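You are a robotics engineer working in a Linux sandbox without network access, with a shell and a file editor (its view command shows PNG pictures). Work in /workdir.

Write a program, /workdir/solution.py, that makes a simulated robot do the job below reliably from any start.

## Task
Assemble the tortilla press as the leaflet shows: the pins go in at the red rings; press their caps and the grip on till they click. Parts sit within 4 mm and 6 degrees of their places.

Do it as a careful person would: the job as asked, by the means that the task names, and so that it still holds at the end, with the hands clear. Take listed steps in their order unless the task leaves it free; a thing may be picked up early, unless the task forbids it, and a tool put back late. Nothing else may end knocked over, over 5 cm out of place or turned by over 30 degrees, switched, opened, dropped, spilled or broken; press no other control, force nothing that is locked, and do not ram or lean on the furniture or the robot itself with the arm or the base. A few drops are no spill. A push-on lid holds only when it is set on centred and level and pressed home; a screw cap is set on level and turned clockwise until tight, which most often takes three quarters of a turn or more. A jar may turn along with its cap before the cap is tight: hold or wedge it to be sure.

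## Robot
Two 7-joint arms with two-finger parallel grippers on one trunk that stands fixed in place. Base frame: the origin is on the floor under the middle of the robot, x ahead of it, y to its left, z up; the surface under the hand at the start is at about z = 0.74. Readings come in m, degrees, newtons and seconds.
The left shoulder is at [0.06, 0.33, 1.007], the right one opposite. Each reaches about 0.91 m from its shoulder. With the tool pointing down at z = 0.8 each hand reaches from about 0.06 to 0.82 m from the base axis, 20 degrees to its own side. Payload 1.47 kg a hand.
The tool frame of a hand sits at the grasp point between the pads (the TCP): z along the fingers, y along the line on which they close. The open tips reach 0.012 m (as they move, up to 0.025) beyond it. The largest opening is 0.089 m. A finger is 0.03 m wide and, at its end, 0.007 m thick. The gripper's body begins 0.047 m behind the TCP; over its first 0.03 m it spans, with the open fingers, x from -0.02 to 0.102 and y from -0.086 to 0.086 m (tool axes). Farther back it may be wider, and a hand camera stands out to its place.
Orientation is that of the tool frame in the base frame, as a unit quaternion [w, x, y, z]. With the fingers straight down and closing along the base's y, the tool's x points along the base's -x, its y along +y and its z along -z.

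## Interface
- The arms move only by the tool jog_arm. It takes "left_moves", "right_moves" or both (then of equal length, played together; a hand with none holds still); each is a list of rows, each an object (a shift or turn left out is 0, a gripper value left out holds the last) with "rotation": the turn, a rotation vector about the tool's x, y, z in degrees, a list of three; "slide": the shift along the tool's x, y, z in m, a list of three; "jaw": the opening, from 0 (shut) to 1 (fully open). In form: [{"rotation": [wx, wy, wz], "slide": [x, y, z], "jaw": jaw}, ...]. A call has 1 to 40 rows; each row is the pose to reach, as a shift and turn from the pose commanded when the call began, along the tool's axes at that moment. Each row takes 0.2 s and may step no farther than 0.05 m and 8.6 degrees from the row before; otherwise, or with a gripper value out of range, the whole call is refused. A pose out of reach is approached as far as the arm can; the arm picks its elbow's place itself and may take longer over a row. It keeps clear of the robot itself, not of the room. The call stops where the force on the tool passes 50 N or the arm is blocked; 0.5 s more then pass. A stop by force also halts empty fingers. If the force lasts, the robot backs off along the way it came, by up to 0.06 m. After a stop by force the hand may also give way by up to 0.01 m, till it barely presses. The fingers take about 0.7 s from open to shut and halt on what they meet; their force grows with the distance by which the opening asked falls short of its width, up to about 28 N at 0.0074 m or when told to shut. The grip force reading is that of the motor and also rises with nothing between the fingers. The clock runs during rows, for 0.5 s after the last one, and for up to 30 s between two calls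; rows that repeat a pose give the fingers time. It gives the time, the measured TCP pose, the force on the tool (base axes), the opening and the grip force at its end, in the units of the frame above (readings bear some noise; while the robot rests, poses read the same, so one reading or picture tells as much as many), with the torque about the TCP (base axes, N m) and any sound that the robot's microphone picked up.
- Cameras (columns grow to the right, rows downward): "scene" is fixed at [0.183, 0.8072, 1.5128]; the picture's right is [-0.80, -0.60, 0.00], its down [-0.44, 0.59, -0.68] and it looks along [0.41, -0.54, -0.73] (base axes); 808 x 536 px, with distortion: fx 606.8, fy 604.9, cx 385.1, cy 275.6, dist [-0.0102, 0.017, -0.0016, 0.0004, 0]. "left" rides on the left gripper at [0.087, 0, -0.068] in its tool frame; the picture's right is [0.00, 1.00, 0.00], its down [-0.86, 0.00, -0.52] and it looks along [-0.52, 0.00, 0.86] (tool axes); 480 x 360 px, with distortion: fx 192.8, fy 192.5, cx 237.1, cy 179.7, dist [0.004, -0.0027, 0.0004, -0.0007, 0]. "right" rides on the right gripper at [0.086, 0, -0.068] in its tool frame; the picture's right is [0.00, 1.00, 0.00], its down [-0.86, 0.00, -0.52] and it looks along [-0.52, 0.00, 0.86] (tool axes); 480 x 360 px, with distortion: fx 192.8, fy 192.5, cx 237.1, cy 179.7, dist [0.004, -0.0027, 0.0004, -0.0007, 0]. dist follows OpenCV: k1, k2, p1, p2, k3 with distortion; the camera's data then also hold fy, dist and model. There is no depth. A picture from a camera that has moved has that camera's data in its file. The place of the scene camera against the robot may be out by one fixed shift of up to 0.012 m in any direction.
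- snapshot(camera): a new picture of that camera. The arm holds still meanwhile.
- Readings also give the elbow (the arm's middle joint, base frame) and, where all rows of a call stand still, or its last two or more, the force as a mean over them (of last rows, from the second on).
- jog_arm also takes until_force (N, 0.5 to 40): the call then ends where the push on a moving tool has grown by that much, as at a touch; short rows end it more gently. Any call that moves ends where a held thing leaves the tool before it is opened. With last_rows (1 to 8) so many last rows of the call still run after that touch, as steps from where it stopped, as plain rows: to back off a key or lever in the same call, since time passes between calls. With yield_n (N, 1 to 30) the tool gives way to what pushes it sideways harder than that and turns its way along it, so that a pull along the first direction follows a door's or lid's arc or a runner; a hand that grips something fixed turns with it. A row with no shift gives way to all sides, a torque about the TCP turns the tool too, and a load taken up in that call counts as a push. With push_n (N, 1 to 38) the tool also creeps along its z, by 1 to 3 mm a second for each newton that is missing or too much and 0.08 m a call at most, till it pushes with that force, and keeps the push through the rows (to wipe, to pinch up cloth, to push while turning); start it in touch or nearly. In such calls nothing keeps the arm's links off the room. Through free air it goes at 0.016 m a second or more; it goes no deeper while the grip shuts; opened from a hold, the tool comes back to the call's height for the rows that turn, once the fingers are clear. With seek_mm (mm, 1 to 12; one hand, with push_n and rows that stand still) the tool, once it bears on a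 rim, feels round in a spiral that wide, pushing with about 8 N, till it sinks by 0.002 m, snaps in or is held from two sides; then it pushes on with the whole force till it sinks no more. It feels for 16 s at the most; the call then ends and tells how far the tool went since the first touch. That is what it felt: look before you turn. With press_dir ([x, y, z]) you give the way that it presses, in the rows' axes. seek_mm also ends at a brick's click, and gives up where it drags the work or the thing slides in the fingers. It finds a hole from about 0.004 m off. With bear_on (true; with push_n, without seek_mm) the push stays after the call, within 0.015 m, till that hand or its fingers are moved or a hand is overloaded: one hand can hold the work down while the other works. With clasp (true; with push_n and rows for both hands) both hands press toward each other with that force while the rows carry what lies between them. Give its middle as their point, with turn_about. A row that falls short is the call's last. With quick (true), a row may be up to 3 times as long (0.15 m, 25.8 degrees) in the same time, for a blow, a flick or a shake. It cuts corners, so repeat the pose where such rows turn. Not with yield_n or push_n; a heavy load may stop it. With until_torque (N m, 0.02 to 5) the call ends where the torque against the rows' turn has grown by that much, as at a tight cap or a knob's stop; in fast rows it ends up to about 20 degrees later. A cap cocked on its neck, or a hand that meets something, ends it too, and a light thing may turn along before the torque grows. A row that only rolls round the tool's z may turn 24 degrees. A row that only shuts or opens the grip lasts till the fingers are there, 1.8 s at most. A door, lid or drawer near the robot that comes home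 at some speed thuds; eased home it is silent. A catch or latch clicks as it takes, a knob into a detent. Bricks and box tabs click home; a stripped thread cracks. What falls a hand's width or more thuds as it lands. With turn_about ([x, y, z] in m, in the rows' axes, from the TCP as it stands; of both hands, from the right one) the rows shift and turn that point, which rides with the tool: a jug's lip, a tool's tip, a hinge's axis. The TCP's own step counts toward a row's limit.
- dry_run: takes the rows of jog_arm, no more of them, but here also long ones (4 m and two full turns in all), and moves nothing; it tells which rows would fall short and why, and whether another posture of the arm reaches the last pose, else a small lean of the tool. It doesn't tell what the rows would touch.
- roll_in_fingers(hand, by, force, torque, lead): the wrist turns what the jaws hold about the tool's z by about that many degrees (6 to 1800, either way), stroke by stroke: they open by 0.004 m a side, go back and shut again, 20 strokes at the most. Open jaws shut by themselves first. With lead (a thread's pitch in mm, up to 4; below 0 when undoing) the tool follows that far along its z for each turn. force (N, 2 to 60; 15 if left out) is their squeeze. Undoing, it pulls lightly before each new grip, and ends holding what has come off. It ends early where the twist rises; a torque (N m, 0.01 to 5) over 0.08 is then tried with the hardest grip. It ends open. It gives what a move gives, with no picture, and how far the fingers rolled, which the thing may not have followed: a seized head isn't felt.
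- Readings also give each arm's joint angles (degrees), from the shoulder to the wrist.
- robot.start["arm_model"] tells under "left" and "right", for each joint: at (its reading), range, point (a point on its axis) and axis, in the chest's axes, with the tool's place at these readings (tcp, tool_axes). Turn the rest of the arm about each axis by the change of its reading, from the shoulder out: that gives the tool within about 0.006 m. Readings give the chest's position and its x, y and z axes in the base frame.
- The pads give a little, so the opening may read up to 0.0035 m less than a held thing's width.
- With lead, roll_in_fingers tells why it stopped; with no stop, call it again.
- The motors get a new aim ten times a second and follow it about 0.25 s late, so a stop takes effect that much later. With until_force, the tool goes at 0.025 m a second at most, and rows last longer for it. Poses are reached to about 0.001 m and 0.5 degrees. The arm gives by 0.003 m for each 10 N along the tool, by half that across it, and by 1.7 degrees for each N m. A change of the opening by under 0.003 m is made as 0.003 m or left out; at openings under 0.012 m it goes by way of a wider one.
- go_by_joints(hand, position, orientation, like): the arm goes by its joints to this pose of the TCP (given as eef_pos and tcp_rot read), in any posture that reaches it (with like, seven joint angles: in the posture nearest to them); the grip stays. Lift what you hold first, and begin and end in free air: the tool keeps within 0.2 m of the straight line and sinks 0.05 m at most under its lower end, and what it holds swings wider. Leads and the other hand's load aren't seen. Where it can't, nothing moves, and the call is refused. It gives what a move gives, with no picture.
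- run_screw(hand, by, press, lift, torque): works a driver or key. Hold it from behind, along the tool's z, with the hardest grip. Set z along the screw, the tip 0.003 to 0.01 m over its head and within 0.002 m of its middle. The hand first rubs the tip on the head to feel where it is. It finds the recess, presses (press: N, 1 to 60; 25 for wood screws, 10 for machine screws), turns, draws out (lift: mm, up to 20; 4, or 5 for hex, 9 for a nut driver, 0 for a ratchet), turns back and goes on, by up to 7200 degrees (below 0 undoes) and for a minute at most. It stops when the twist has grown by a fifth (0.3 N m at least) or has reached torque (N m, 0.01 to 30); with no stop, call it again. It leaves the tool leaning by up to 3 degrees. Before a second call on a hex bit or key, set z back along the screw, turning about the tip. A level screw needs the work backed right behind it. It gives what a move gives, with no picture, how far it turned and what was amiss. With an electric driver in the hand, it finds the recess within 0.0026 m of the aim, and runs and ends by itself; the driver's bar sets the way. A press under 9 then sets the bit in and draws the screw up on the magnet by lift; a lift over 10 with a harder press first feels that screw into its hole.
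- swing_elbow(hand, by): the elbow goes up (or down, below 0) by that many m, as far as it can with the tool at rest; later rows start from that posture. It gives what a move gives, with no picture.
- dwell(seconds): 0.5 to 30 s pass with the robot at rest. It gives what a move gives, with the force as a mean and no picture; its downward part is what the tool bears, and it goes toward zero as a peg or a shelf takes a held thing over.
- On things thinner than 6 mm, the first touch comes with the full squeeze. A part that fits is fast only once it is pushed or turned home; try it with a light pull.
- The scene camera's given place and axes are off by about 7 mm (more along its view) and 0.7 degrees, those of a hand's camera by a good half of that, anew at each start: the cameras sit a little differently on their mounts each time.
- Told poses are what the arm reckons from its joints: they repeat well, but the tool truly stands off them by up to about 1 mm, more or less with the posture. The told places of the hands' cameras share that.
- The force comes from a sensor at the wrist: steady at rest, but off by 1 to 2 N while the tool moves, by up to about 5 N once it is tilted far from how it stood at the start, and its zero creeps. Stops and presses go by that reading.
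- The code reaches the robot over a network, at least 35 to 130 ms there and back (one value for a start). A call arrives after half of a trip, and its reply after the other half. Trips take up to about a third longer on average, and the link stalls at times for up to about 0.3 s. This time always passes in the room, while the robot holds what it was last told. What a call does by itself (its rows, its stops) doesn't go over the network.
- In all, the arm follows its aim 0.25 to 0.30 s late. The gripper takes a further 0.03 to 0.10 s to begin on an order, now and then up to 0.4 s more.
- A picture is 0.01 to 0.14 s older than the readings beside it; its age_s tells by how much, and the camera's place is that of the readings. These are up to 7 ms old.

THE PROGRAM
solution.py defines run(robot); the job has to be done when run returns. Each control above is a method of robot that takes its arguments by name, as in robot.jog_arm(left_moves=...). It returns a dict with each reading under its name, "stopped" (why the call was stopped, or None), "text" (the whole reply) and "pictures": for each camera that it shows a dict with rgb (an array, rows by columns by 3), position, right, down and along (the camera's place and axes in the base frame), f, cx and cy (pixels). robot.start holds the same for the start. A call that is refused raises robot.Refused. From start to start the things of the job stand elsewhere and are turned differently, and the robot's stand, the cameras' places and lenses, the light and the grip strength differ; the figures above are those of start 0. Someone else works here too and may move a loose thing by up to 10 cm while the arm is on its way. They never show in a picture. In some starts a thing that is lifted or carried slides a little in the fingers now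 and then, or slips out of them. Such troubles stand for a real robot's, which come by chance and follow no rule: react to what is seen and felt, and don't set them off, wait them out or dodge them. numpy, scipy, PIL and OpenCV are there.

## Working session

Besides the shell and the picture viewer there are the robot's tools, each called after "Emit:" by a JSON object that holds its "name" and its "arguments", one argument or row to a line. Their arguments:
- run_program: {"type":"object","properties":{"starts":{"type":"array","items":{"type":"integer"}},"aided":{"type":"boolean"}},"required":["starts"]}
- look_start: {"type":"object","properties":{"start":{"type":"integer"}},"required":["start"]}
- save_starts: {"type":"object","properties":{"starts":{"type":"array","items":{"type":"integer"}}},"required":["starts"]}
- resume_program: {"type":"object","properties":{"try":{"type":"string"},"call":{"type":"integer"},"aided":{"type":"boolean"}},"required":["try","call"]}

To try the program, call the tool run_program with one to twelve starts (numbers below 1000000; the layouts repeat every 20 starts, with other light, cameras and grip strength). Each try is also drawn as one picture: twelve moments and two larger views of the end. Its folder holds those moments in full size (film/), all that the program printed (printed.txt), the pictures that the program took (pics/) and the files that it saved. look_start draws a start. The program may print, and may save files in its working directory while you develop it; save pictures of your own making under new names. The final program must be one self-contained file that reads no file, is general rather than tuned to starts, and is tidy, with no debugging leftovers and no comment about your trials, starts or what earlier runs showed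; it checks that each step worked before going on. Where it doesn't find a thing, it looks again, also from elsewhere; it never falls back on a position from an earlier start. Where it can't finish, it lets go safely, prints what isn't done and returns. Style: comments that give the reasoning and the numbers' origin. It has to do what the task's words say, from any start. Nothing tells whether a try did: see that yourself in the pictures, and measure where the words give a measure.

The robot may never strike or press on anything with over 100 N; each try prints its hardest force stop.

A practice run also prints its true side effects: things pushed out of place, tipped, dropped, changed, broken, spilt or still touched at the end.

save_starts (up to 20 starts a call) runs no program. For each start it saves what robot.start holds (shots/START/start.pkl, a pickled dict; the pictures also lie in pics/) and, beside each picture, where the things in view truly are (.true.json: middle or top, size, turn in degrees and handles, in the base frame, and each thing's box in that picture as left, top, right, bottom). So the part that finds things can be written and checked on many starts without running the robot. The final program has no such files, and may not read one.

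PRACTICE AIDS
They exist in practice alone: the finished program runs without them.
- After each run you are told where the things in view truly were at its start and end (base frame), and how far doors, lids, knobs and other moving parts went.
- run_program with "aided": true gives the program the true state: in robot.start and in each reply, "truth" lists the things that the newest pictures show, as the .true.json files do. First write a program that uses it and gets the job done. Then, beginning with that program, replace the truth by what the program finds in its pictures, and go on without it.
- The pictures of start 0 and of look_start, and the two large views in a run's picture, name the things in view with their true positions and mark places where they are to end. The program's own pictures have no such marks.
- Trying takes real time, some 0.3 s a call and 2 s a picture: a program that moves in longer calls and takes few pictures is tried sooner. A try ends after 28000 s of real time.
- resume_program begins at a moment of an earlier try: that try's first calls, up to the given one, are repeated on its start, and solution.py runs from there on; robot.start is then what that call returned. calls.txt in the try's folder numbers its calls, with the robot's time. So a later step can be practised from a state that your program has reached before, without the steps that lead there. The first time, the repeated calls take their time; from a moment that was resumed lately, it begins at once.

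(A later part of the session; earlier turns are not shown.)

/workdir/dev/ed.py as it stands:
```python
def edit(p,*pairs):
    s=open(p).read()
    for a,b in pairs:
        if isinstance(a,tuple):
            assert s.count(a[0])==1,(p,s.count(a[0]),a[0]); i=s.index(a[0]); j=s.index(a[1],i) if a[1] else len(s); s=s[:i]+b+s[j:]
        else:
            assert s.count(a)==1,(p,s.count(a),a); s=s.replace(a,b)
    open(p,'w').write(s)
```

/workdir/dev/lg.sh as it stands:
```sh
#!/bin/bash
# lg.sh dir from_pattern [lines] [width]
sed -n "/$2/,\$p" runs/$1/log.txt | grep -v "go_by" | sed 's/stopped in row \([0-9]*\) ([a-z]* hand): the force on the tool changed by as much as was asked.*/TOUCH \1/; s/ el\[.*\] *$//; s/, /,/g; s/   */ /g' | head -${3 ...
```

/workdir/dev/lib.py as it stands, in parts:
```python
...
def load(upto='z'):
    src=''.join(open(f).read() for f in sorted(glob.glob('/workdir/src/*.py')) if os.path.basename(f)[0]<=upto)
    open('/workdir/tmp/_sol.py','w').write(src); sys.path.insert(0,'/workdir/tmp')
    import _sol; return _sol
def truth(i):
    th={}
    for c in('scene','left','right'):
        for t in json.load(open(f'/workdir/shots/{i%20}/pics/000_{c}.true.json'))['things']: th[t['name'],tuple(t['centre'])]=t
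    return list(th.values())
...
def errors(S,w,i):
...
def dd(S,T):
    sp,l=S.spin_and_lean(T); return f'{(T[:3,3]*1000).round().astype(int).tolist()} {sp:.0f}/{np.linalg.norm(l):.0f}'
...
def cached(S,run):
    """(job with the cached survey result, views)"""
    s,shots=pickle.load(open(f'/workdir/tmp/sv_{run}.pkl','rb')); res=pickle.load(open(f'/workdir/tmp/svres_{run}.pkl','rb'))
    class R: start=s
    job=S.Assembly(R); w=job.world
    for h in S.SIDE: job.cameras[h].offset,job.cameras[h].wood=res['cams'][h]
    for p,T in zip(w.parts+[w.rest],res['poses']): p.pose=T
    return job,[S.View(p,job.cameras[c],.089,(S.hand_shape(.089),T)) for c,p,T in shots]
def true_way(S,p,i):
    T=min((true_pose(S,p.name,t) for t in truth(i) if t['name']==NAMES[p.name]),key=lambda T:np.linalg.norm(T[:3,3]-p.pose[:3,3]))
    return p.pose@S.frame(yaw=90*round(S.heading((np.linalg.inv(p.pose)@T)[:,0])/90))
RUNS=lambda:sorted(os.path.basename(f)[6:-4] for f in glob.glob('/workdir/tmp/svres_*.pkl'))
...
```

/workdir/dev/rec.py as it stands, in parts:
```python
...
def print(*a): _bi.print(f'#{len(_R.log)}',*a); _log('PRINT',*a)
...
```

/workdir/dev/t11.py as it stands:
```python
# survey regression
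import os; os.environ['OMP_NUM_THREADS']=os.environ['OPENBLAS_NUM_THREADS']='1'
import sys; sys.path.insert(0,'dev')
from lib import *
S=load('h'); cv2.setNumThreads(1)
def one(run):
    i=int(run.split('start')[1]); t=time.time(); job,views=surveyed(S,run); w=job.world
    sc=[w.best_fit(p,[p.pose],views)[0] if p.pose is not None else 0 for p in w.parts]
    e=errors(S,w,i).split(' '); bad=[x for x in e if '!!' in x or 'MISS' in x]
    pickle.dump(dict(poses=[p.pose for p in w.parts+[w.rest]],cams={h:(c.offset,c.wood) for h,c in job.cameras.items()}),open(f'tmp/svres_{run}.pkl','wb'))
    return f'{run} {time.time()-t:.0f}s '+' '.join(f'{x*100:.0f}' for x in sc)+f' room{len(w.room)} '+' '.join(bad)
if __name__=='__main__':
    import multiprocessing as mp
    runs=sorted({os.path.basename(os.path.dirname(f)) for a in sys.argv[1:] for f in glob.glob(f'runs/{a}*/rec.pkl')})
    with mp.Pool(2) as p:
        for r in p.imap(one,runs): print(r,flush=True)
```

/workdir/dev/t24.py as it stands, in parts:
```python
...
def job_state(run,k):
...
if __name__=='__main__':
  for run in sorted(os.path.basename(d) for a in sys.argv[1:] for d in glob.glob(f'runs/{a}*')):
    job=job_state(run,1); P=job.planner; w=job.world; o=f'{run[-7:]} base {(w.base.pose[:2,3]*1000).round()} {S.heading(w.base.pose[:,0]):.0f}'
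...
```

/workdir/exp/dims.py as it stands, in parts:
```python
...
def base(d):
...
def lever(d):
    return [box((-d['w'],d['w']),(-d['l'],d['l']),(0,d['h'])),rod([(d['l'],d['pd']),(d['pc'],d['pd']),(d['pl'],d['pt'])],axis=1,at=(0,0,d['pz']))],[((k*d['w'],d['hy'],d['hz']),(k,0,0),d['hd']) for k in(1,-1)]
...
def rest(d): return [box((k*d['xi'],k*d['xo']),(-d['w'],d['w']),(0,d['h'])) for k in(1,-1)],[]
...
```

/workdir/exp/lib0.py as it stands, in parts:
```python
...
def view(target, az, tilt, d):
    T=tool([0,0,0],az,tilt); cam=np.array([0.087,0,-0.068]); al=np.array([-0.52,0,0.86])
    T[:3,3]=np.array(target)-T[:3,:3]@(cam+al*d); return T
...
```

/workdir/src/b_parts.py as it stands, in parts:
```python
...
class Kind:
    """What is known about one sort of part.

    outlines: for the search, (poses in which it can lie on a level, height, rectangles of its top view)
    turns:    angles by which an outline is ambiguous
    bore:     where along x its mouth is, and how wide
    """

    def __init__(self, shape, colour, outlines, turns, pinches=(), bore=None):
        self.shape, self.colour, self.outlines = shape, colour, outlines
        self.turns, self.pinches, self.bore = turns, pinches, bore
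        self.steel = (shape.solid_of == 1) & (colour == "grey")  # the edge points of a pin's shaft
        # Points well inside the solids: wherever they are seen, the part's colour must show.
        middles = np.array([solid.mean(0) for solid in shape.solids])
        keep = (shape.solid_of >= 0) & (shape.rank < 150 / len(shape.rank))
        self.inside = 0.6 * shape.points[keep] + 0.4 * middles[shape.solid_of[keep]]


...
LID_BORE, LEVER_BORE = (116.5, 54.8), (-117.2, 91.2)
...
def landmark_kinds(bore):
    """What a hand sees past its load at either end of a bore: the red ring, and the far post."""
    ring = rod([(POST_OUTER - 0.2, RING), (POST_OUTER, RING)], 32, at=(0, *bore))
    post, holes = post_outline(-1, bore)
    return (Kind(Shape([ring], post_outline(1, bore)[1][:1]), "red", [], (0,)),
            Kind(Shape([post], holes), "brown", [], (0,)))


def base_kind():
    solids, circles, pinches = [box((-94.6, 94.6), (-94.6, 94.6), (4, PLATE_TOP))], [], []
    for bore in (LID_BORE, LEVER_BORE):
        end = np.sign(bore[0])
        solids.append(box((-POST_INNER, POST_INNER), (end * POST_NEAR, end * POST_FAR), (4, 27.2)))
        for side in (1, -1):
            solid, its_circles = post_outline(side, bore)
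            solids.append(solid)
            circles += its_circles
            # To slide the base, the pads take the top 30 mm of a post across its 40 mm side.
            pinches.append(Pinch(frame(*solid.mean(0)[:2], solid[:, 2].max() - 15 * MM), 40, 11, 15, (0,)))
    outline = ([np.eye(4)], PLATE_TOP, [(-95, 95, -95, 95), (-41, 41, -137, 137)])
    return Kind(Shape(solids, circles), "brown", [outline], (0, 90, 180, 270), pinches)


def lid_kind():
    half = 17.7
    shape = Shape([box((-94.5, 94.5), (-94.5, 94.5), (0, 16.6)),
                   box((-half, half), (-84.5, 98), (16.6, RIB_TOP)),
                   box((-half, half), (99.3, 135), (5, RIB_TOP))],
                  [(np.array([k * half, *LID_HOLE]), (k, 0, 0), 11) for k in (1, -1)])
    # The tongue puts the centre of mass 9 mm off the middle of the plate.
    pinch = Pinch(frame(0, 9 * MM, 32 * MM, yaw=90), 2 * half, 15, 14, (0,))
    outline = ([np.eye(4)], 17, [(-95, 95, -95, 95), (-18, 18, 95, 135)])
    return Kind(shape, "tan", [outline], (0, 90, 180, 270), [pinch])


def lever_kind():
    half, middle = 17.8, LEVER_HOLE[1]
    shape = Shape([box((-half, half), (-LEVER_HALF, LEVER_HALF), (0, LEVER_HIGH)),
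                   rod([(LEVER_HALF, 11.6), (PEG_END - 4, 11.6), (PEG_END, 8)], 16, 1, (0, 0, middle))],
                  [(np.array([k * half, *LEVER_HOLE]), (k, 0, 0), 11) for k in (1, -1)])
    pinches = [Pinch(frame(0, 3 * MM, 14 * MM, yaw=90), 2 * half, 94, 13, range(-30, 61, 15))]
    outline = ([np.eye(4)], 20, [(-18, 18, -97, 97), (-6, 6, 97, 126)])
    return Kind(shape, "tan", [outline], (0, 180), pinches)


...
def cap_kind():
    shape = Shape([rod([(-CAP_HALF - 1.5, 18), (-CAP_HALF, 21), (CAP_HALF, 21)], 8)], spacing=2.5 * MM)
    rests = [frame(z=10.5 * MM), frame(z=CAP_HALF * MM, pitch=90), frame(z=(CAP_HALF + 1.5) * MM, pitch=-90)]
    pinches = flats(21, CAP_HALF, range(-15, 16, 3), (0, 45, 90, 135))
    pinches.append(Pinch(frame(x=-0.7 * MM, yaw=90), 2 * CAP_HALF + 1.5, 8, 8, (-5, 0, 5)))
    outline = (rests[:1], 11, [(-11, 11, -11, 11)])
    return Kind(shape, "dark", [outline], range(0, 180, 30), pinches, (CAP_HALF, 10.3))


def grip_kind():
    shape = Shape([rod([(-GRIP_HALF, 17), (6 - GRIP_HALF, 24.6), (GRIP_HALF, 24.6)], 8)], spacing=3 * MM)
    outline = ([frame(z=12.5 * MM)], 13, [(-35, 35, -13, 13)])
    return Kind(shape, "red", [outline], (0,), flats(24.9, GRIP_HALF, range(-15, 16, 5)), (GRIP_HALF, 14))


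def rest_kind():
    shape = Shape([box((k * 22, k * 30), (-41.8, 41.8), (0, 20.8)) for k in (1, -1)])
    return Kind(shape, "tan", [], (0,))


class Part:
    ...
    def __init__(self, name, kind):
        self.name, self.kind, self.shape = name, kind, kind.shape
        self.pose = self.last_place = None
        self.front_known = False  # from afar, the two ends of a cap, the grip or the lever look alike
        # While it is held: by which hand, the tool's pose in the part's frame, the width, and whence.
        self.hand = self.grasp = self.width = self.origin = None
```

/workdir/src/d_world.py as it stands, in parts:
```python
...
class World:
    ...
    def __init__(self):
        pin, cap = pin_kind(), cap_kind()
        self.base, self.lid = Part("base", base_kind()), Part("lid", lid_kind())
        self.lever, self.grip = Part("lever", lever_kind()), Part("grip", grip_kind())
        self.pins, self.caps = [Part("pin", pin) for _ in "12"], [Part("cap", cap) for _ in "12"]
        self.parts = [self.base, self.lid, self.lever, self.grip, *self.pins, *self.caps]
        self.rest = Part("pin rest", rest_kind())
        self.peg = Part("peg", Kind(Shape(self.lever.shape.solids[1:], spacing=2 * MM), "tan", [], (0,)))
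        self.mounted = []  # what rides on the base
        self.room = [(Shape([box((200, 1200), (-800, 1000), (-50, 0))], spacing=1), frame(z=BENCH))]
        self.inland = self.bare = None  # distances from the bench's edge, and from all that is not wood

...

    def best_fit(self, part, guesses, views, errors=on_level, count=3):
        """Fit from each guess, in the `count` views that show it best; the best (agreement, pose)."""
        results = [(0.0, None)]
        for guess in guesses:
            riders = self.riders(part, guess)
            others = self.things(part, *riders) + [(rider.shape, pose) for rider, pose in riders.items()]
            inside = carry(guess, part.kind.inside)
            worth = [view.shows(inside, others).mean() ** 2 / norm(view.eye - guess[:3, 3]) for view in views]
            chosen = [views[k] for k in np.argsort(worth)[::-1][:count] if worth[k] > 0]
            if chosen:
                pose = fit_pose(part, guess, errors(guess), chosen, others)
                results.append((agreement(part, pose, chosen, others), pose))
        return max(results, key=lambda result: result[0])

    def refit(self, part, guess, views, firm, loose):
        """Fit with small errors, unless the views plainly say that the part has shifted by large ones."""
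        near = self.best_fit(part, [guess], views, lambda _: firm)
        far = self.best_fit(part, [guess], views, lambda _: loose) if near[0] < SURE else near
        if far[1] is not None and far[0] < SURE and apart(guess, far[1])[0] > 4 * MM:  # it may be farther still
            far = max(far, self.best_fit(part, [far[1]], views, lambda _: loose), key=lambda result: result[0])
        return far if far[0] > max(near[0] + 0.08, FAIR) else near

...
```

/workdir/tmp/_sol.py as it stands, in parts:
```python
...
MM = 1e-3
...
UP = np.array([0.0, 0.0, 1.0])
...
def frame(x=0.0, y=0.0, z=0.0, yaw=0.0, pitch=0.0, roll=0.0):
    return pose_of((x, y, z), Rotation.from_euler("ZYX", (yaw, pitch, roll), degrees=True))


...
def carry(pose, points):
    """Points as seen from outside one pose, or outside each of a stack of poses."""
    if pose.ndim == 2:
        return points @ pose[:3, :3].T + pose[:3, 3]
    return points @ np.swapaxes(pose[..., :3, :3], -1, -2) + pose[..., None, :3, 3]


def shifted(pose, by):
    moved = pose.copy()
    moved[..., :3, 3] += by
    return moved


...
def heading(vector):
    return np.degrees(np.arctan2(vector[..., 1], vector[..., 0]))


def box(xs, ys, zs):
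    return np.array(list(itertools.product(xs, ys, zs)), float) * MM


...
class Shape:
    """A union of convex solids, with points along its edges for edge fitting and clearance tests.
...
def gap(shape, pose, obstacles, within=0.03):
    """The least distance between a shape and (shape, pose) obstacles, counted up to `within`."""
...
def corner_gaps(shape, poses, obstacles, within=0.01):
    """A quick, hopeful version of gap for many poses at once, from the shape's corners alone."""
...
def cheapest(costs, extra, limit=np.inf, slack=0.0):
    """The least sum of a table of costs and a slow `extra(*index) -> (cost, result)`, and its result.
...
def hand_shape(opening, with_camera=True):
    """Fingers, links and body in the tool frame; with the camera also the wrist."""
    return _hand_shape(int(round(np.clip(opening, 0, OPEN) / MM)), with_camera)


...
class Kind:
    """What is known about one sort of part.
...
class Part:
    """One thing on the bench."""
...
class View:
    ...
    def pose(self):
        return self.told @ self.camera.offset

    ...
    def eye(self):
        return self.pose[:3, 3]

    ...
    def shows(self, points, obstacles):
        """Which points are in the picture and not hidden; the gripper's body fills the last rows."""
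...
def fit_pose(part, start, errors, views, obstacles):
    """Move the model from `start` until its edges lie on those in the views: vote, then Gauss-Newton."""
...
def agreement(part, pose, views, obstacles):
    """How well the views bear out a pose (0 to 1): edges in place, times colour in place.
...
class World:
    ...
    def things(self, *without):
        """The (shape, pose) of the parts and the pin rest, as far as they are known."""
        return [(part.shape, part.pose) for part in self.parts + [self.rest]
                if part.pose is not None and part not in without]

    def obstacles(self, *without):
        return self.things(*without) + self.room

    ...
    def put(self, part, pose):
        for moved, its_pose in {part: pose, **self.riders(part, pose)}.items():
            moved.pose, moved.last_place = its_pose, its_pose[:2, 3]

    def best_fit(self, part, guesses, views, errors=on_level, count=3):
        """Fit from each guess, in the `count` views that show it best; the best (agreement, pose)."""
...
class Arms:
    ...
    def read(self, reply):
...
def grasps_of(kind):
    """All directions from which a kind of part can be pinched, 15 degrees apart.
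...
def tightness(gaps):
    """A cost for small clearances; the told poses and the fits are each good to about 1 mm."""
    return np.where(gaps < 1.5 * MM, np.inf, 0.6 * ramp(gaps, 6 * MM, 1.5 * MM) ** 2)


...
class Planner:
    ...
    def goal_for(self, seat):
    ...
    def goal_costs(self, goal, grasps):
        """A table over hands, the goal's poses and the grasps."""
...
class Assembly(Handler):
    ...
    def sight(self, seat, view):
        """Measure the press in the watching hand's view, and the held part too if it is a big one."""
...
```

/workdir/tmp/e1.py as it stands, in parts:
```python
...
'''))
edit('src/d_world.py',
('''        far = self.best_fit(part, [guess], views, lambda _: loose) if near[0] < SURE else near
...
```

View /workdir/tmp/a.png

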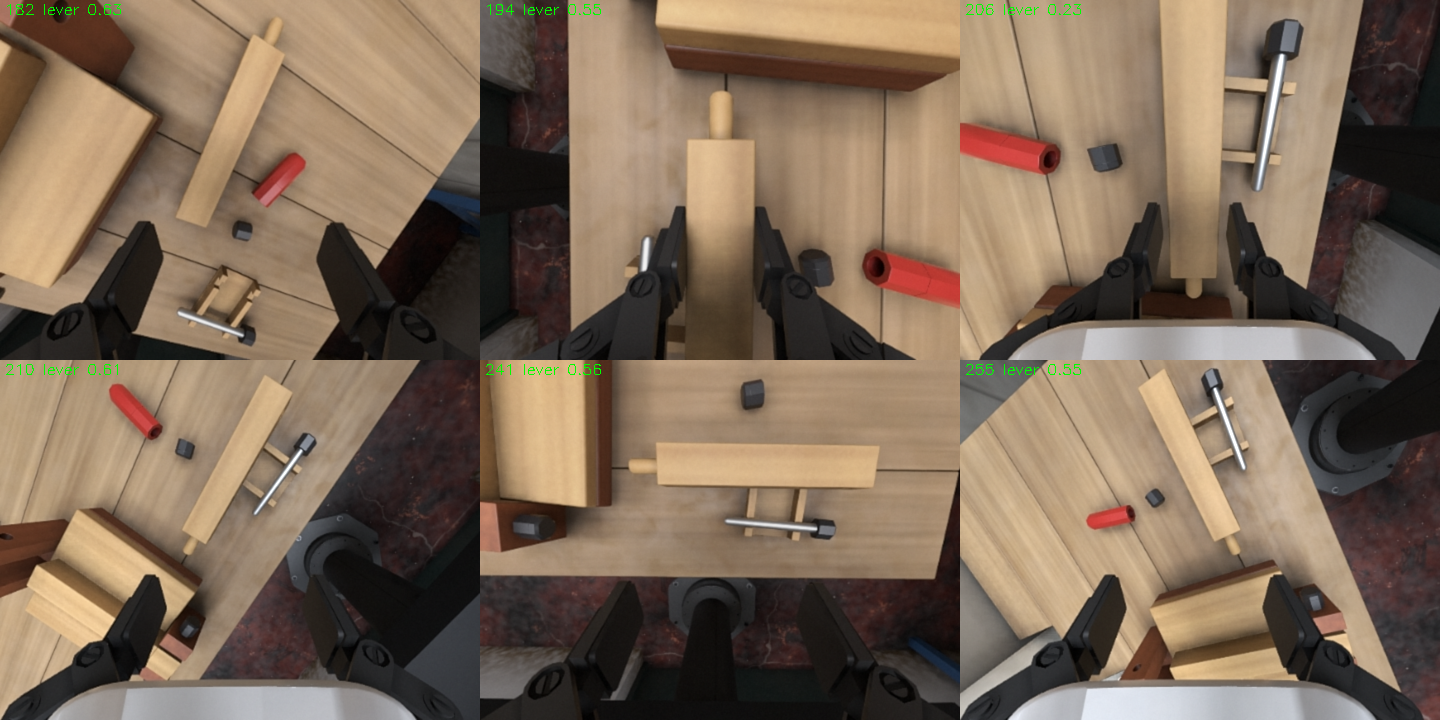

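```bash
cd /workdir; python dev/t11.py 012 2>&1 | tail -12; cat > dev/t25.py <<'EOF'
# margins between right and turned poses of lid and base in the surveys; the rest
import os; os.environ['OMP_NUM_THREADS']=os.environ['OPENBLAS_NUM_THREADS']='1'
import sys; sys.path.insert(0,'dev')
from lib import *
S=load('h')
for run in RUNS():
    if run<'010': continue
    i=int(run.split('start')[1]); job,views=cached(S,run); w=job.world; o=run
    for p in (w.base,w.lid):
        T=true_way(S,p,i); res=[w.best_fit(p,[T@S.frame(yaw=a)],views) for a in (0,180)]; o+=f' {p.name} {res[0][0]:.2f} {res[1][0]:.2f}'
    nose=S.Part('n',S.Kind(S.Shape([S.box((-17.7,17.7),(99.3,135),(5,46))],spacing=0.002),'tan',[],(0,)))
    o+='  nose '+' '.join('%.2f/%.2f'%tuple(S.agreement(nose,r[1],vs,w.things(w.lid)+[(S.Shape(w.lid.shape.solids[:2]),r[1])]) for r in res) for vs in [views])
    if w.rest.pose is None: o+=' rest None'
    else:
        t=[t for t in truth(i) if t['name']=='pin rest'][0]; o+=f" rest {np.linalg.norm(w.rest.pose[:2,3]-t['centre'][:2])*1000:.0f} fit {w.best_fit(w.rest,[w.rest.pose],views)[0]:.2f}"
    print(o,flush=True)
EOF
python dev/t25.py; python - <<'EOF'
import pickle
for k in (0,3): print(pickle.load(open(f'/workdir/runs/012_start54/state{k}.pkl','rb'))['parts'][-1][0])
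EOF
```

```text
012_start52 14s 62 73 64 57 73 73 69 69 room3 grip:5.6/0!!
012_start53 15s 59 66 80 88 56 43 84 61 room3 pin:9.6/1!!
012_start54 14s 65 65 83 86 61 57 86 77 room3 
012_start55 14s 62 74 70 54 63 56 79 75 room3 
012_start56 13s 63 64 81 88 67 72 79 76 room3 
012_start57 14s 66 62 71 48 70 62 81 75 room3 grip:6.3/-1!!
012_start58 15s 63 62 79 49 68 65 79 77 room3 lid:0.9/-180!! grip:5.6/0!!
012_start59 14s 68 76 61 65 65 62 86 83 room3 
012_start62 15s 55 69 79 60 62 56 77 66 room3 
012_start64 14s 59 74 79 86 65 59 89 85 room3 
012_start66 24s 65 50 77 47 64 64 85 78 room3 grip:6.1/-0!!
012_start67 14s 65 75 79 46 65 62 74 64 room3 grip:6.6/-0!!
010_start20 base 0.59 0.49 lid 0.56 0.36  nose 0.71/0.07 rest 0 fit 0.68
010_start21 base 0.66 0.56 lid 0.83 0.71  nose 0.83/0.05 rest 1 fit 0.62
010_start22 base 0.59 0.53 lid 0.64 0.54  nose 0.69/0.05 rest 1 fit 0.59
010_start23 base 0.66 0.57 lid 0.72 0.50  nose 0.62/0.01 rest 1 fit 0.62
010_start25 base 0.49 0.38 lid 0.68 0.54  nose 0.29/0.09 rest 1 fit 0.59
010_start26 base 0.68 0.55 lid 0.59 0.46  nose 0.53/0.05 rest 0 fit 0.62
010_start28 base 0.65 0.52 lid 0.62 0.39  nose 0.56/0.01 rest 1 fit 0.66
010_start30 base 0.53 0.46 lid 0.57 0.49  nose 0.53/0.02 rest 2 fit 0.57
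011_start40 base 0.67 0.58 lid 0.67 0.51  nose 0.74/0.07 rest 1 fit 0.69
011_start41 base 0.64 0.51 lid 0.77 0.65  nose 0.87/0.06 rest 1 fit 0.69
011_start42 base 0.63 0.53 lid 0.71 0.64  nose 0.74/0.03 rest 1 fit 0.70
011_start43 base 0.66 0.53 lid 0.78 0.58  nose 0.66/0.02 rest 1 fit 0.64
011_start44 base 0.57 0.47 lid 0.57 0.47  nose 0.64/0.02 rest 1 fit 0.75
011_start45 base 0.60 0.49 lid 0.73 0.58  nose 0.38/0.09 rest 1 fit 0.61
011_start46 base 0.72 0.59 lid 0.66 0.56  nose 0.47/0.08 rest 1 fit 0.70
011_start47 base 0.55 0.45 lid 0.55 0.38  nose 0.48/0.07 rest 0 fit 0.58
011_start48 base 0.60 0.47 lid 0.58 0.39  nose 0.51/0.01 rest 0 fit 0.68
011_start49 base 0.67 0.56 lid 0.67 0.53  nose 0.60/0.15 rest 1 fit 0.61
011_start50 base 0.53 0.46 lid 0.60 0.46  nose 0.55/0.02 rest 1 fit 0.54
011_start51 base 0.58 0.48 lid 0.60 0.52  nose 0.58/0.02 rest 2 fit 0.60
012_start52 base 0.62 0.55 lid 0.73 0.58  nose 0.73/0.01 rest 1 fit 0.63
012_start53 base 0.59 0.51 lid 0.66 0.53  nose 0.82/0.05 rest 1 fit 0.62
012_start54 base 0.65 0.56 lid 0.65 0.50  nose 0.54/0.04 rest 0 fit 0.63
012_start55 base 0.62 0.52 lid 0.74 0.60  nose 0.60/0.03 rest 1 fit 0.60
012_start56 base 0.63 0.53 lid 0.64 0.46  nose 0.68/0.03 rest 1 fit 0.62
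012_start57 base 0.66 0.51 lid 0.62 0.42  nose 0.62/0.01 rest 1 fit 0.65
012_start58 base 0.63 0.54 lid 0.59 0.62  nose 0.82/0.07 rest 0 fit 0.68
012_start59 base 0.68 0.56 lid 0.76 0.58  nose 0.78/0.03 rest 1 fit 0.72
012_start62 base 0.55 0.47 lid 0.69 0.57  nose 0.66/0.05 rest 0 fit 0.67
012_start64 base 0.59 0.54 lid 0.74 0.56  nose 0.84/0.03 rest 1 fit 0.74
012_start66 base 0.65 0.51 lid 0.50 0.35  nose 0.52/0.06 rest 1 fit 0.68
012_start67 base 0.65 0.53 lid 0.75 0.54  nose 0.73/0.10 rest 1 fit 0.62
[[ 8.20136921e-02 -9.96631182e-01  2.03229444e-04  5.21286990e-01]
 [ 9.96631187e-01  8.20137256e-02  1.62661224e-04 -9.01058965e-02]
 [-1.78780852e-04  1.89204354e-04  9.99999966e-01  7.39616965e-01]
 [ 0.00000000e+00  0.00000000e+00  0.00000000e+00  1.00000000e+00]]
[[ 8.20136921e-02 -9.96631182e-01  2.03229444e-04  5.21286990e-01]
 [ 9.96631187e-01  8.20137256e-02  1.62661224e-04 -9.01058965e-02]
 [-1.78780852e-04  1.89204354e-04  9.99999966e-01  7.39616965e-01]
 [ 0.00000000e+00  0.00000000e+00  0.00000000e+00  1.00000000e+00]]
```

```bash
cd /workdir; grep -h "PICK base" -A12 runs/011_start45/log.txt | grep jog | cut -c1-110 | tail -5; cat > dev/t26.py <<'EOF'
import sys; sys.path.insert(0,'dev')
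from t24 import *
def seat_cost(job,seat,base,hands=('left','right')):
    P=job.planner; w=job.world; old=w.base.pose; w.put(w.base,base)
    g=P.goal_for(seat); typical,options=S.grasps_of(seat.part.kind); c=P.goal_costs(g,typical); obstacles=w.obstacles(seat.part); out=[]
    for side in (0,1):
        def extra(end,d):
            width,grasps,costs=options[d]; e=g.poses[end]
            tests=[(S.hand_shape(width),S.shifted(e,s*g.run_in),np.eye(4)) for s in (0,.5,1)]+[(S.hand_shape(width+S.RELEASE),e,b) for b in (np.eye(4),S.HALF_HOVER,S.HOVER)]
            hoped=np.max([S.tightness(S.corner_gaps(sh,p@grasps@b,obstacles)) for sh,p,b in tests],0)
            def ex(k): return S.tightness(min(S.gap(sh,p@grasps[k]@b,obstacles,0.006) for sh,p,b in tests))-hoped[k],e@grasps[k]
            return S.cheapest(costs+hoped,ex,slack=0.2)
        cc=np.where(c[side]<20,c[side],np.inf)
        _,down,along=S.carry(np.linalg.inv(typical@S.TOLD_MOUNT),g.sight[None])[:,0].T; cc=cc+np.where((down>0.6*along)|(down<-0.75*along),np.inf,0)
        r=S.cheapest(cc,extra,slack=0.3); out.append('%s %.1f %s'%('LR'[side],r[0],dd(S,r[1]).split('] ')[1] if r[1] is not None else ''))
    w.put(w.base,old); return out
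for run in sorted(os.path.basename(d) for a in sys.argv[1:] for d in glob.glob(f'runs/{a}*')):
    job=job_state(run,1); w=job.world; t=time.time()
    print(run[-7:],(w.base.pose[:2,3]*1000).round(),round(S.heading(w.base.pose[:,0])),seat_cost(job,job.seats[1],w.base.pose),seat_cost(job,job.seats[4],w.base.pose),round(time.time()-t,1),flush=True)
EOF
python dev/t26.py 011 012_start5
```

```text
  # 34 t96 jog   L [487.5, 312.3, 847.7] -80/0 w40.5 F[-0.3, -0.04, 0.57] el[0.12, 0.33, 1.3] 
  # 35 t98 jog 20  L [472.2, 295.9, 847.7] -88/0 w41.6 F[1.95, 4.52, 0.75] 
  # 36 t100 jog   L [472.1, 295.7, 847.7] -88/0 w46.0 F[0.07, 0.03, 0.05] el[0.11, 0.33, 1.3] 
  # 37 t103 jog 10.0  L [471.8, 292.8, 892.8] -90/0 w46.0 F[-0.12, 0.12, 0.2] 
  # 38 t104 jog 10.0  L [471.5, 292.9, 898.6] -90/0 w46.0 F[0.01, -0.17, -0.18] 
start40 [634. 202.] -89 ['L 3.9 95/33', 'R inf '] ['L 2.2 91/15', 'R 0.7 91/15'] 1.0
start41 [558. 112.] 82 ['L 0.8 -96/21', 'R inf '] ['L 0.7 -100/21', 'R inf '] 0.8
start42 [601. 154.] -97 ['L 3.5 88/33', 'R 1.8 85/21'] ['L 2.2 83/15', 'R 0.8 82/21'] 1.3
start43 [584.  73.] -91 ['L inf ', 'R 1.0 91/21'] ['L 2.2 91/21', 'R 0.7 89/15'] 0.8
start44 [558. 157.] -87 ['L 3.5 97/33', 'R 1.3 95/21'] ['L 2.2 93/15', 'R 0.7 93/15'] 1.1
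start45 [591. 273.] -86 ['L 2.8 96/21', 'R inf '] ['L 2.2 94/15', 'R 0.9 94/15'] 1.1
start46 [640. 146.] -87 ['L inf ', 'R 2.6 98/33'] ['L 2.2 95/21', 'R 0.7 93/15'] 0.6
start47 [606. 203.] -94 ['L 3.3 90/33', 'R 2.6 90/33'] ['L 2.2 86/15', 'R 0.8 86/15'] 1.3
start48 [518. 132.] -179 ['L 0.9 -3/33', 'R 1.2 3/21'] ['L 1.2 -5/47', 'R 0.7 -1/21'] 1.2
start49 [600. 154.] -87 ['L 4.0 97/33', 'R 2.0 97/33'] ['L 2.2 93/15', 'R 0.7 93/15'] 1.0
start50 [611. 137.] -91 ['L 4.3 93/33', 'R 2.0 91/21'] ['L 2.2 89/15', 'R 0.7 89/15'] 1.0
start51 [605. 167.] -83 ['L 4.4 101/33', 'R 2.5 101/33'] ['L 2.2 99/21', 'R 0.7 97/15'] 0.9
start52 [593.  99.] -91 ['L 4.5 93/33', 'R 1.2 91/21'] ['L 2.2 91/21', 'R 0.7 89/15'] 0.9
start53 [630. 173.] -105 ['L 3.3 77/21', 'R 2.0 -105/45'] ['L 2.1 75/15', 'R 1.0 75/30'] 1.5
start54 [615. 179.] 84 ['L 0.8 -94/21', 'R inf '] ['L 0.8 -98/21', 'R inf '] 0.7
start55 [612. 175.] -78 ['L inf ', 'R 2.9 107/33'] ['L 2.2 104/21', 'R 0.7 102/15'] 0.7
start56 [600. 180.] -93 ['L 3.4 91/33', 'R 2.2 91/33'] ['L 2.2 87/15', 'R 0.8 87/15'] 1.3
start57 [660. 171.] -86 ['L inf ', 'R inf '] ['L 2.2 96/21', 'R 0.7 94/15'] 0.5
start58 [631. 155.] -94 ['L 4.0 90/33', 'R 2.4 90/33'] ['L 2.2 86/15', 'R 0.8 86/15'] 1.1
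start59 [659.  96.] -91 ['L inf ', 'R 2.4 93/33'] ['L 2.3 91/21', 'R 0.7 89/15'] 0.8
```

```bash
cd /workdir; dev/lg.sh 012_start62 "STEP lid's pin's cap" 300 110 | grep -v "dry\|jog " | awk '/fit cap/{n++; if($3>b)b=$3; l=$0; next} {if(n)print "   fits:",n,"best",b; n=0;b=0; print}' | head -60;  dev/lg.sh 012_start59 "STEP lever$" 70 130 | grep -v "dry" | sed -n '12,50p'
```

```text
STEP lid's pin's cap
 FIND_FRONT cap
 # 107 snap left
   fits: 2 best 0.94
 signs 0.94 -0.15
 # 116 snap right
   fits: 2 best 0.82
 signs 0.82 0.67
 PLAN cap right [701.5,-75.7,772.3] 179/15 -> [489.9,18.8,772.7] -60/15 stage
 PICK cap
 # 121 snap right
   fits: 2 best 0.66
PRINT lid's pin's cap: the cap has moved
 FIND_FRONT cap
 # 126 snap right
   fits: 2 best 0.34
 signs 0.0 0.0
 LOCATE cap
 # 130 snap right
   fits: 1 best 0.66
PRINT lid's pin's cap: the cap is not where it was
 # 137 snap left
 # 140 snap left
 # 143 snap left
 # 149 snap right
 # 152 snap right
 # 155 snap right
 STOCK
 FIND_FRONT cap
 # 159 snap right
   fits: 2 best 0.34
 signs 0.0 0.0
 LOCATE cap
 # 163 snap right
   fits: 1 best 0.69
PRINT lid's pin's cap: the cap is not where it was
 FIND_FRONT cap
 # 167 snap right
   fits: 2 best 0.37
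 signs 0.0 0.0
 LOCATE cap
 # 171 snap right
   fits: 2 best 0.76
PRINT lid's pin's cap: the cap is not where it was
 FIND_FRONT cap
 # 175 snap right
   fits: 2 best 0.75
 signs 0.75 -0.13
 # 181 snap right
   fits: 2 best 0.83
 signs 0.83 0.61
 PLAN cap right [701.5,-75.2,772.4] 179/15 -> [489.9,18.8,772.7] -60/15 stage
 PICK cap
 # 186 snap right
   fits: 8 best 0.48
 LAY_DOWN cap
 # 193 snap right
   fits: 2 best 0.81
 PLAN cap left [480.1,14.3,770.7] 30/15 -> [718.5,209.9,814.4] -97/21 final
 PICK cap
 # 170 t407 jog 10.0 L [583.6,-24.4,900.3] 150/20 w88.7 F[-1.34,-0.2,-0.32] 
 # 172 t410 jog L [620.1,-42.9,890.1] 178/15 w44.8 F[-0.77,-0.27,-0.28]
 # 173 t414 jog 10.0 L [619.2,-43.1,821.1] 178/15 w44.8 F[-0.7,-0.19,-0.15] 
 # 174 snap left
 fit lever 0.83 [0.3,-0.1,0.1] [-0.0,0.0,-0.1]
 # 175 t417 jog 10.0 L [631.7,-44.3,777.4] 178/15 w44.8 F[-0.64,-0.18,-0.24] 
 # 176 t418 jog L [631.6,-44.3,777.4] 178/15 w36.0 F[-0.75,-0.02,-0.24]
 # 177 t422 jog 10.0 L [631.9,-43.9,862.8] 178/15 w0.0 F[-0.6,-0.1,0.0] heard: thud | stopped in row 5 (left hand): the held thing
PRINT lever: the lever slipped out of the fingers
 LOCATE lever
 # 178 t425 jog 10.0 L [631.7,-44.0,902.4] 178/15 w0.0 F[-0.71,-0.14,-0.09] 
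 # 180 t429 jog L [540.4,-60.1,925.4] -150/20 w88.7 F[-1.29,-0.17,-0.32]
 # 181 snap left
 fit lever 0.66 [1.9,-0.4,-0.0] [0.0,-0.0,1.9]
 FIND_FRONT lever
 # 183 t434 jog L [575.9,-35.4,899.9] 150/20 w88.7 F[-0.87,-0.3,-0.17]
 # 184 t436 jog 10.0 L [575.2,-35.6,882.0] 150/20 w88.7 F[-0.9,-0.51,-0.05] 
 # 185 snap left
 fit lever 0.65 [-0.0,0.2,-0.2] [0.0,0.0,-0.1]
 fit lever 0.60 [0.5,-0.1,-0.2] [-0.0,-0.0,0.1]
 signs 0.65 0.38
 PLAN lever left [624.7,-51.5,773.3] 172/15 -> [619.4,96.8,851.1] 179/15 final
 PICK lever
 # 186 t438 jog 10.0 L [575.2,-35.7,899.6] 150/20 w88.7 F[-1.08,0.03,-0.16] 
 # 188 t441 jog L [612.7,-49.3,890.6] 172/15 w44.5 F[-0.64,-0.13,-0.08]
 # 189 t445 jog 10.0 L [612.9,-50.9,817.1] 172/15 w44.5 F[-0.79,-0.33,-0.2] 
 # 190 snap left
 fit lever 0.81 [0.1,-0.4,0.2] [-0.0,-0.0,0.1]
 # 191 t448 jog 10.0 L [624.8,-51.0,773.7] 172/15 w44.5 F[-0.75,-0.4,-0.34] 
 # 192 t449 jog L [624.7,-51.1,773.8] 172/15 w36.0 F[-0.74,-0.41,0.1]
 # 193 t456 jog 10.0 L [625.9,-51.6,908.9] 172/15 w36.0 F[-0.66,-0.19,-1.0] 
 # 195 t458 jog L [619.8,96.8,909.6] 179/15 w36.0 F[-0.79,0.03,-1.18]
 # 196 t460 jog 10.0 L [619.1,96.3,897.2] 179/15 w36.0 F[-0.61,-0.05,-1.12] 
 # 198 t465 jog R [633.8,-98.7,998.5] 120/40 w88.7 F[0.68,0.51,0.28]
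 # 199 snap right
 fit base 0.87 [-0.5,2.3,0.0] [0.2,0.1,-0.1]
 fit lever 0.77 [0.1,2.9,-2.7] [2.4,0.1,0.5]
 sight [43.4,1.5,1.8]
 GUIDE [43.4,1.5,1.8]
```

```bash
cd /workdir; python dev/show.py runs/012_start62 3 4 116@180,120,300,240 121@180,120,300,240 126@180,120,300,240 130@180,120,300,240 159@180,120,300,240 167@180,120,300,240 175@180,120,300,240 186@180,120,300,240;  dev/lg.sh 012_start62 "# 116 snap" 100 110 | grep "fit\|snap" | head -24
```

```text
 # 116 snap right
 fit cap 0.82 [-0.1,-0.4,-0.2] [-0.0,0.0,0.9]
 fit cap 0.79 [-0.0,0.3,-0.2] [0.0,-0.0,1.1]
 # 121 snap right
 fit cap 0.47 [1.4,0.7,-0.1] [0.0,0.0,-0.8]
 fit cap 0.66 [0.7,0.4,-0.0] [-0.0,-0.0,2.7]
 # 126 snap right
 fit cap 0.33 [2.7,0.1,0.0] [-0.0,0.0,-6.5]
 fit cap 0.34 [-2.5,-0.3,0.0] [0.0,0.0,-2.4]
 # 130 snap right
 fit cap 0.66 [-0.2,-0.2,-0.0] [0.0,-0.0,0.7]
 # 137 snap left
 # 140 snap left
 # 143 snap left
 # 149 snap right
 # 152 snap right
 # 155 snap right
 # 159 snap right
 fit cap 0.34 [-2.5,0.3,-0.0] [-0.0,-0.0,-5.0]
 fit cap 0.32 [-1.8,-0.0,-0.0] [0.0,-0.0,-5.4]
 # 163 snap right
 fit cap 0.69 [-0.2,-0.1,-0.0] [0.0,-0.0,2.3]
 # 167 snap right
 fit cap 0.37 [2.1,-0.2,-0.0] [-0.0,0.0,-7.3]
```

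View /workdir/tmp/a.png

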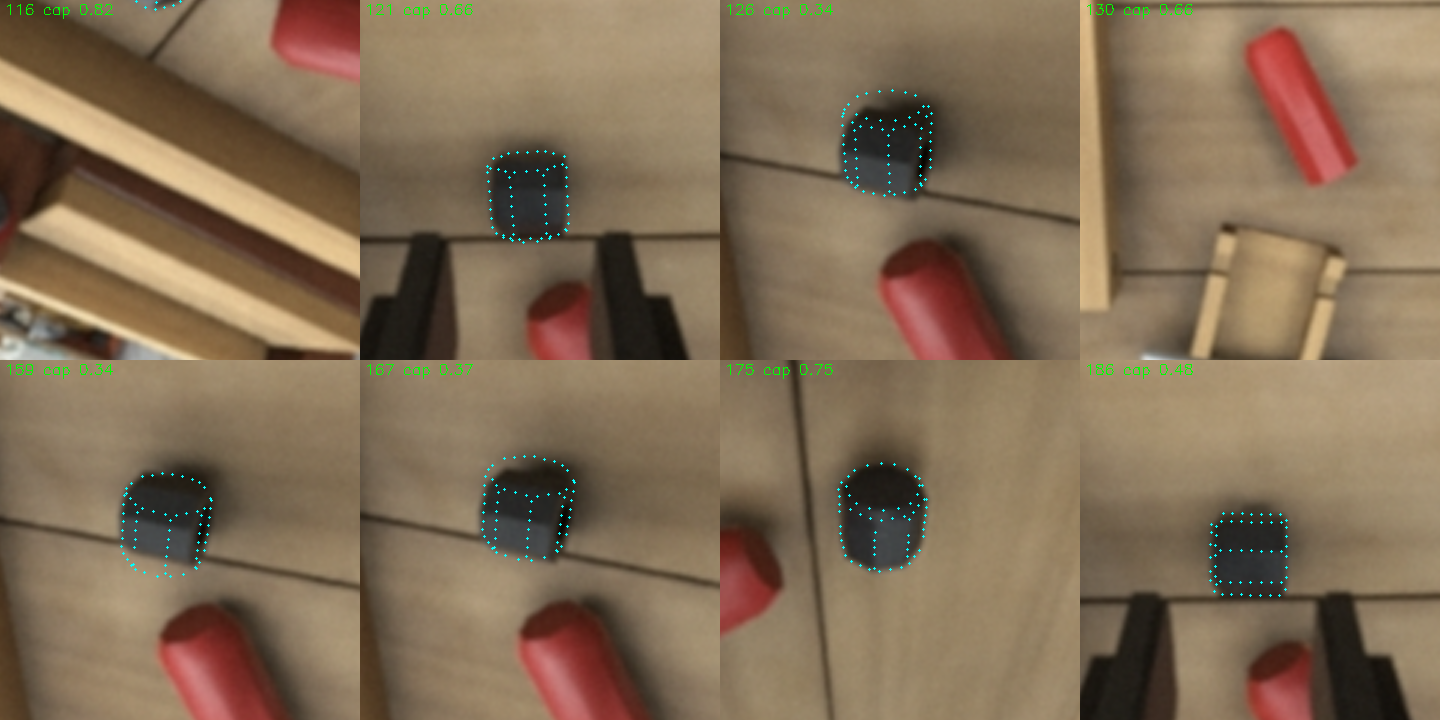

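```bash
cd /workdir; cp -r src bak/src_run012; cat > tmp/e2.py <<'EOF'
import sys; sys.path.insert(0,'dev')
from ed import edit
edit('src/b_parts.py',
('''    bore:     where along x its mouth is, and how wide
    """

    def __init__(self, shape, colour, outlines, turns, pinches=(), bore=None):
        self.shape, self.colour, self.outlines = shape, colour, outlines
        self.turns, self.pinches, self.bore = turns, pinches, bore
''','''    bore:     where along x its mouth is, and how wide
    nose:     the solids that tell its front from its back
    """

    def __init__(self, shape, colour, outlines=(), turns=(0,), pinches=(), bore=None, nose=None):
        self.shape, self.colour, self.outlines = shape, colour, outlines
        self.turns, self.pinches, self.bore = turns, pinches, bore
        self.nose = Part("nose", Kind(Shape(nose, spacing=2 * MM), colour)) if nose else None
'''),
('''"red", [], (0,)),
            Kind(Shape([post], holes), "brown", [], (0,)))''','''"red"), Kind(Shape([post], holes), "brown")'''),
('''    return (Kind(Shape([ring]''','''    return Kind(Shape([ring]'''),
('''    return Kind(Shape(solids, circles), "brown", [outline], (0, 90, 180, 270), pinches)
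''','''    tall_tops = [np.maximum(post, (-1, -1, (LID_BORE[1] + 25) * MM)) for post in solids[-2:]]
    return Kind(Shape(solids, circles), "brown", [outline], (0, 90, 180, 270), pinches, nose=tall_tops)
'''),
('''(0, 90, 180, 270), [pinch])''','''(0, 90, 180, 270), [pinch], nose=shape.solids[2:])'''),
('''[outline], (0, 180), pinches)''','''[outline], (0, 180), pinches, nose=shape.solids[1:])'''),
('''    outline = (rests[:1], 11, [(-11, 11, -11, 11)])
''','''    outline = (rests, 11, [(-11, 11, -11, 11)])
'''),
('''"red", [outline], (0,), flats''','''"red", [outline], (0, 180), flats'''),
('''    return Kind(shape, "tan", [], (0,))''','''    return Kind(shape, "tan")'''),
('''    outlines: for the search, (poses in which it can lie on a level, height, rectangles of its top view)
''','''    outlines: for the search, (poses in which it can lie on a level, height, rectangles of its top view);
              the first pose is the usual one, and the others come about only by a fall
'''),
('''        self.front_known = False  # from afar, the two ends of a cap, the grip or the lever look alike
''','''        self.front_known = False  # from afar, the two ends of most parts look alike
        self.fallen = False  # if so it may stand on end, or lie tilted on something
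'''))
edit('src/d_world.py',
('''        self.peg = Part("peg", Kind(Shape(self.lever.shape.solids[1:], spacing=2 * MM), "tan", [], (0,)))
''',''),
(('''    def best_fit(self''','''    def refit('''),'''    def nose_fit(self, part, pose, views):
        """How well the nose alone agrees; the whole of a part fits nearly as well the wrong way round."""
        body = [(part.shape, shifted(pose, -2 * MM * UP))]  # lowered, or it would hide the nose's own edges
        return agreement(part.kind.nose, pose, views, self.things(part), body) if part.kind.nose else 0.0

    def best_fit(self, part, guesses, views, errors=on_level, count=3):
        """Fit from each guess, in the `count` views that show it best; the best (agreement, pose)."""
        results = [(0.0, 0.0, None)]
        for guess in guesses:
            riders = self.riders(part, guess)
            others = self.things(part, *riders) + [(rider.shape, pose) for rider, pose in riders.items()]
            inside = carry(guess, part.kind.inside)
            worth = [view.shows(inside, others).mean() ** 2 / norm(view.eye - guess[:3, 3]) for view in views]
            chosen = [views[k] for k in np.argsort(worth)[::-1][:count] if worth[k] > 0]
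            if chosen:
                pose = fit_pose(part, guess, errors(guess), chosen, others)
                fit = agreement(part, pose, chosen, others)
                bonus = 0.5 * self.nose_fit(part, pose, views) if len(guesses) > 1 else 0
                results.append((fit + bonus, fit, pose))
        return max(results, key=lambda result: result[0])[1:]

'''))
EOF
sed -i 's/        body = \[(part.shape, shifted(pose, -2 \* MM \* UP))\].*//; s/self.things(part), body)/self.things(part))/' tmp/e2.py; python - <<'EOF'
s=open('/workdir/tmp/e2.py').read().replace('wrong way round."""\n\n        return agreement','wrong way round."""\n        return agreement'); open('/workdir/tmp/e2.py','w').write(s)
EOF
python tmp/e2.py; cat > dev/t25.py <<'EOF'
# margins between right and turned poses in the surveys
import os; os.environ['OMP_NUM_THREADS']=os.environ['OPENBLAS_NUM_THREADS']='1'
import sys; sys.path.insert(0,'dev')
from lib import *
S=load('h')
for run in RUNS():
    if run<'011': continue
    i=int(run.split('start')[1]); job,views=cached(S,run); w=job.world; o=run
    for p in (w.base,w.lid,w.lever):
        T=true_way(S,p,i); res=[w.best_fit(p,[T@S.frame(yaw=a)],views) for a in (0,180)]; o+=f' {p.name} {res[0][0]-res[1][0]:.2f} nose '+'%.2f/%.2f'%tuple(w.nose_fit(p,r[1],views) for r in res)
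    print(o,flush=True)
EOF
python dev/t25.py
```

```text
011_start40 base 0.08 nose 0.50/0.02 lid 0.16 nose 0.41/0.07 lever 0.07 nose 0.13/0.06
011_start41 base 0.13 nose 0.46/0.03 lid 0.11 nose 0.46/0.05 lever 0.11 nose 0.39/0.03
011_start42 base 0.11 nose 0.49/0.05 lid 0.07 nose 0.46/0.04 lever 0.06 nose 0.35/0.02
011_start43 base 0.13 nose 0.42/0.05 lid 0.19 nose 0.53/0.05 lever 0.07 nose 0.24/0.03
011_start44 base 0.10 nose 0.43/0.05 lid 0.10 nose 0.42/0.03 lever 0.07 nose 0.44/0.01
011_start45 base 0.11 nose 0.50/0.11 lid 0.15 nose 0.19/0.09 lever 0.08 nose 0.25/0.05
011_start46 base 0.13 nose 0.55/0.00 lid 0.10 nose 0.47/0.14 lever 0.08 nose 0.41/0.05
011_start47 base 0.10 nose 0.46/0.02 lid 0.16 nose 0.21/0.07 lever 0.20 nose 0.12/0.01
011_start48 base 0.13 nose 0.47/0.10 lid 0.19 nose 0.50/0.04 lever 0.06 nose 0.35/0.02
011_start49 base 0.11 nose 0.51/0.05 lid 0.14 nose 0.58/0.11 lever 0.03 nose 0.43/0.07
011_start50 base 0.07 nose 0.44/0.01 lid 0.15 nose 0.51/0.04 lever 0.05 nose 0.33/0.01
011_start51 base 0.10 nose 0.51/0.04 lid 0.09 nose 0.43/0.02 lever 0.05 nose 0.47/0.03
012_start52 base 0.07 nose 0.44/0.11 lid 0.15 nose 0.61/0.02 lever 0.33 nose 0.27/0.04
012_start53 base 0.09 nose 0.53/0.01 lid 0.14 nose 0.34/0.05 lever 0.06 nose 0.24/0.04
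012_start54 base 0.09 nose 0.44/0.06 lid 0.15 nose 0.48/0.06 lever 0.13 nose 0.19/0.01
012_start55 base 0.09 nose 0.49/0.03 lid 0.14 nose 0.44/0.06 lever 0.09 nose 0.17/0.02
012_start56 base 0.10 nose 0.48/0.01 lid 0.18 nose 0.42/0.03 lever 0.06 nose 0.38/0.02
012_start57 base 0.15 nose 0.51/0.00 lid 0.20 nose 0.61/0.02 lever 0.08 nose 0.33/0.02
012_start58 base 0.10 nose 0.52/0.01 lid -0.02 nose 0.42/0.07 lever 0.07 nose 0.39/0.04
012_start59 base 0.13 nose 0.53/0.00 lid 0.18 nose 0.49/0.03 lever 0.07 nose 0.53/0.02
012_start62 base 0.08 nose 0.40/0.03 lid 0.12 nose 0.41/0.05 lever 0.05 nose 0.27/0.02
012_start64 base 0.06 nose 0.49/0.05 lid 0.17 nose 0.52/0.03 lever 0.07 nose 0.31/0.02
012_start66 base 0.13 nose 0.44/0.00 lid 0.15 nose 0.52/0.08 lever 0.08 nose 0.39/0.02
012_start67 base 0.12 nose 0.51/0.02 lid 0.21 nose 0.27/0.10 lever 0.12 nose 0.20/0.05
```

```bash
cd /workdir; cat > tmp/e3.py <<'EOF'
import sys; sys.path.insert(0,'dev')
from ed import edit
edit('src/b_parts.py',
('''    nose:     the solids that tell its front from its back
''','''    nose:     how many of its solids, the last ones, tell its front from its back
'''),
('bore=None, nose=None):','bore=None, nose=0):'),
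('''        self.nose = Part("nose", Kind(Shape(nose, spacing=2 * MM), colour)) if nose else None
''','''        self.nose = Part("nose", Kind(Shape(shape.solids[-nose:], spacing=2 * MM), colour)) if nose else None
        self.body = Shape(shape.solids[:-nose], spacing=1) if nose else None
'''),
('''    tall_tops = [np.maximum(post, (-1, -1, (LID_BORE[1] + 25) * MM)) for post in solids[-2:]]
''',''),('nose=tall_tops','nose=2'),('nose=shape.solids[2:]','nose=1'),('nose=shape.solids[1:]','nose=1'))
edit('src/d_world.py',
('''        return agreement(part.kind.nose, pose, views, self.things(part)) if part.kind.nose else 0.0
''','''        kind = part.kind
        return agreement(kind.nose, pose, views, self.things(part) + [(kind.body, pose)]) if kind.nose else 0.0
'''))
EOF
python tmp/e3.py; python dev/t25.py | awk '{print $5,$9,$13}' | paste - - - -
```

```text
0.81/0.46 0.74/0.07 0.26/0.05	0.76/0.50 0.87/0.06 0.60/0.03	0.82/0.43 0.74/0.03 0.59/0.02	0.78/0.41 0.66/0.02 0.60/0.03
0.70/0.38 0.64/0.02 0.65/0.01	0.72/0.36 0.38/0.09 0.38/0.03	0.78/0.42 0.47/0.08 0.67/0.04	0.70/0.37 0.48/0.07 0.27/0.01
0.63/0.35 0.51/0.01 0.53/0.02	0.78/0.47 0.60/0.15 0.46/0.08	0.66/0.44 0.55/0.02 0.53/0.01	0.78/0.42 0.58/0.02 0.50/0.01
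0.73/0.53 0.73/0.01 0.67/0.02	0.78/0.46 0.82/0.05 0.50/0.01	0.69/0.43 0.54/0.04 0.50/0.01	0.74/0.43 0.60/0.03 0.32/0.02
0.75/0.41 0.68/0.03 0.64/0.02	0.75/0.34 0.62/0.01 0.58/0.01	0.80/0.50 0.82/0.07 0.66/0.03	0.76/0.42 0.78/0.03 0.67/0.02
0.64/0.38 0.66/0.05 0.49/0.02	0.78/0.41 0.84/0.03 0.63/0.02	0.69/0.37 0.52/0.06 0.63/0.01	0.81/0.41 0.73/0.10 0.38/0.03
```

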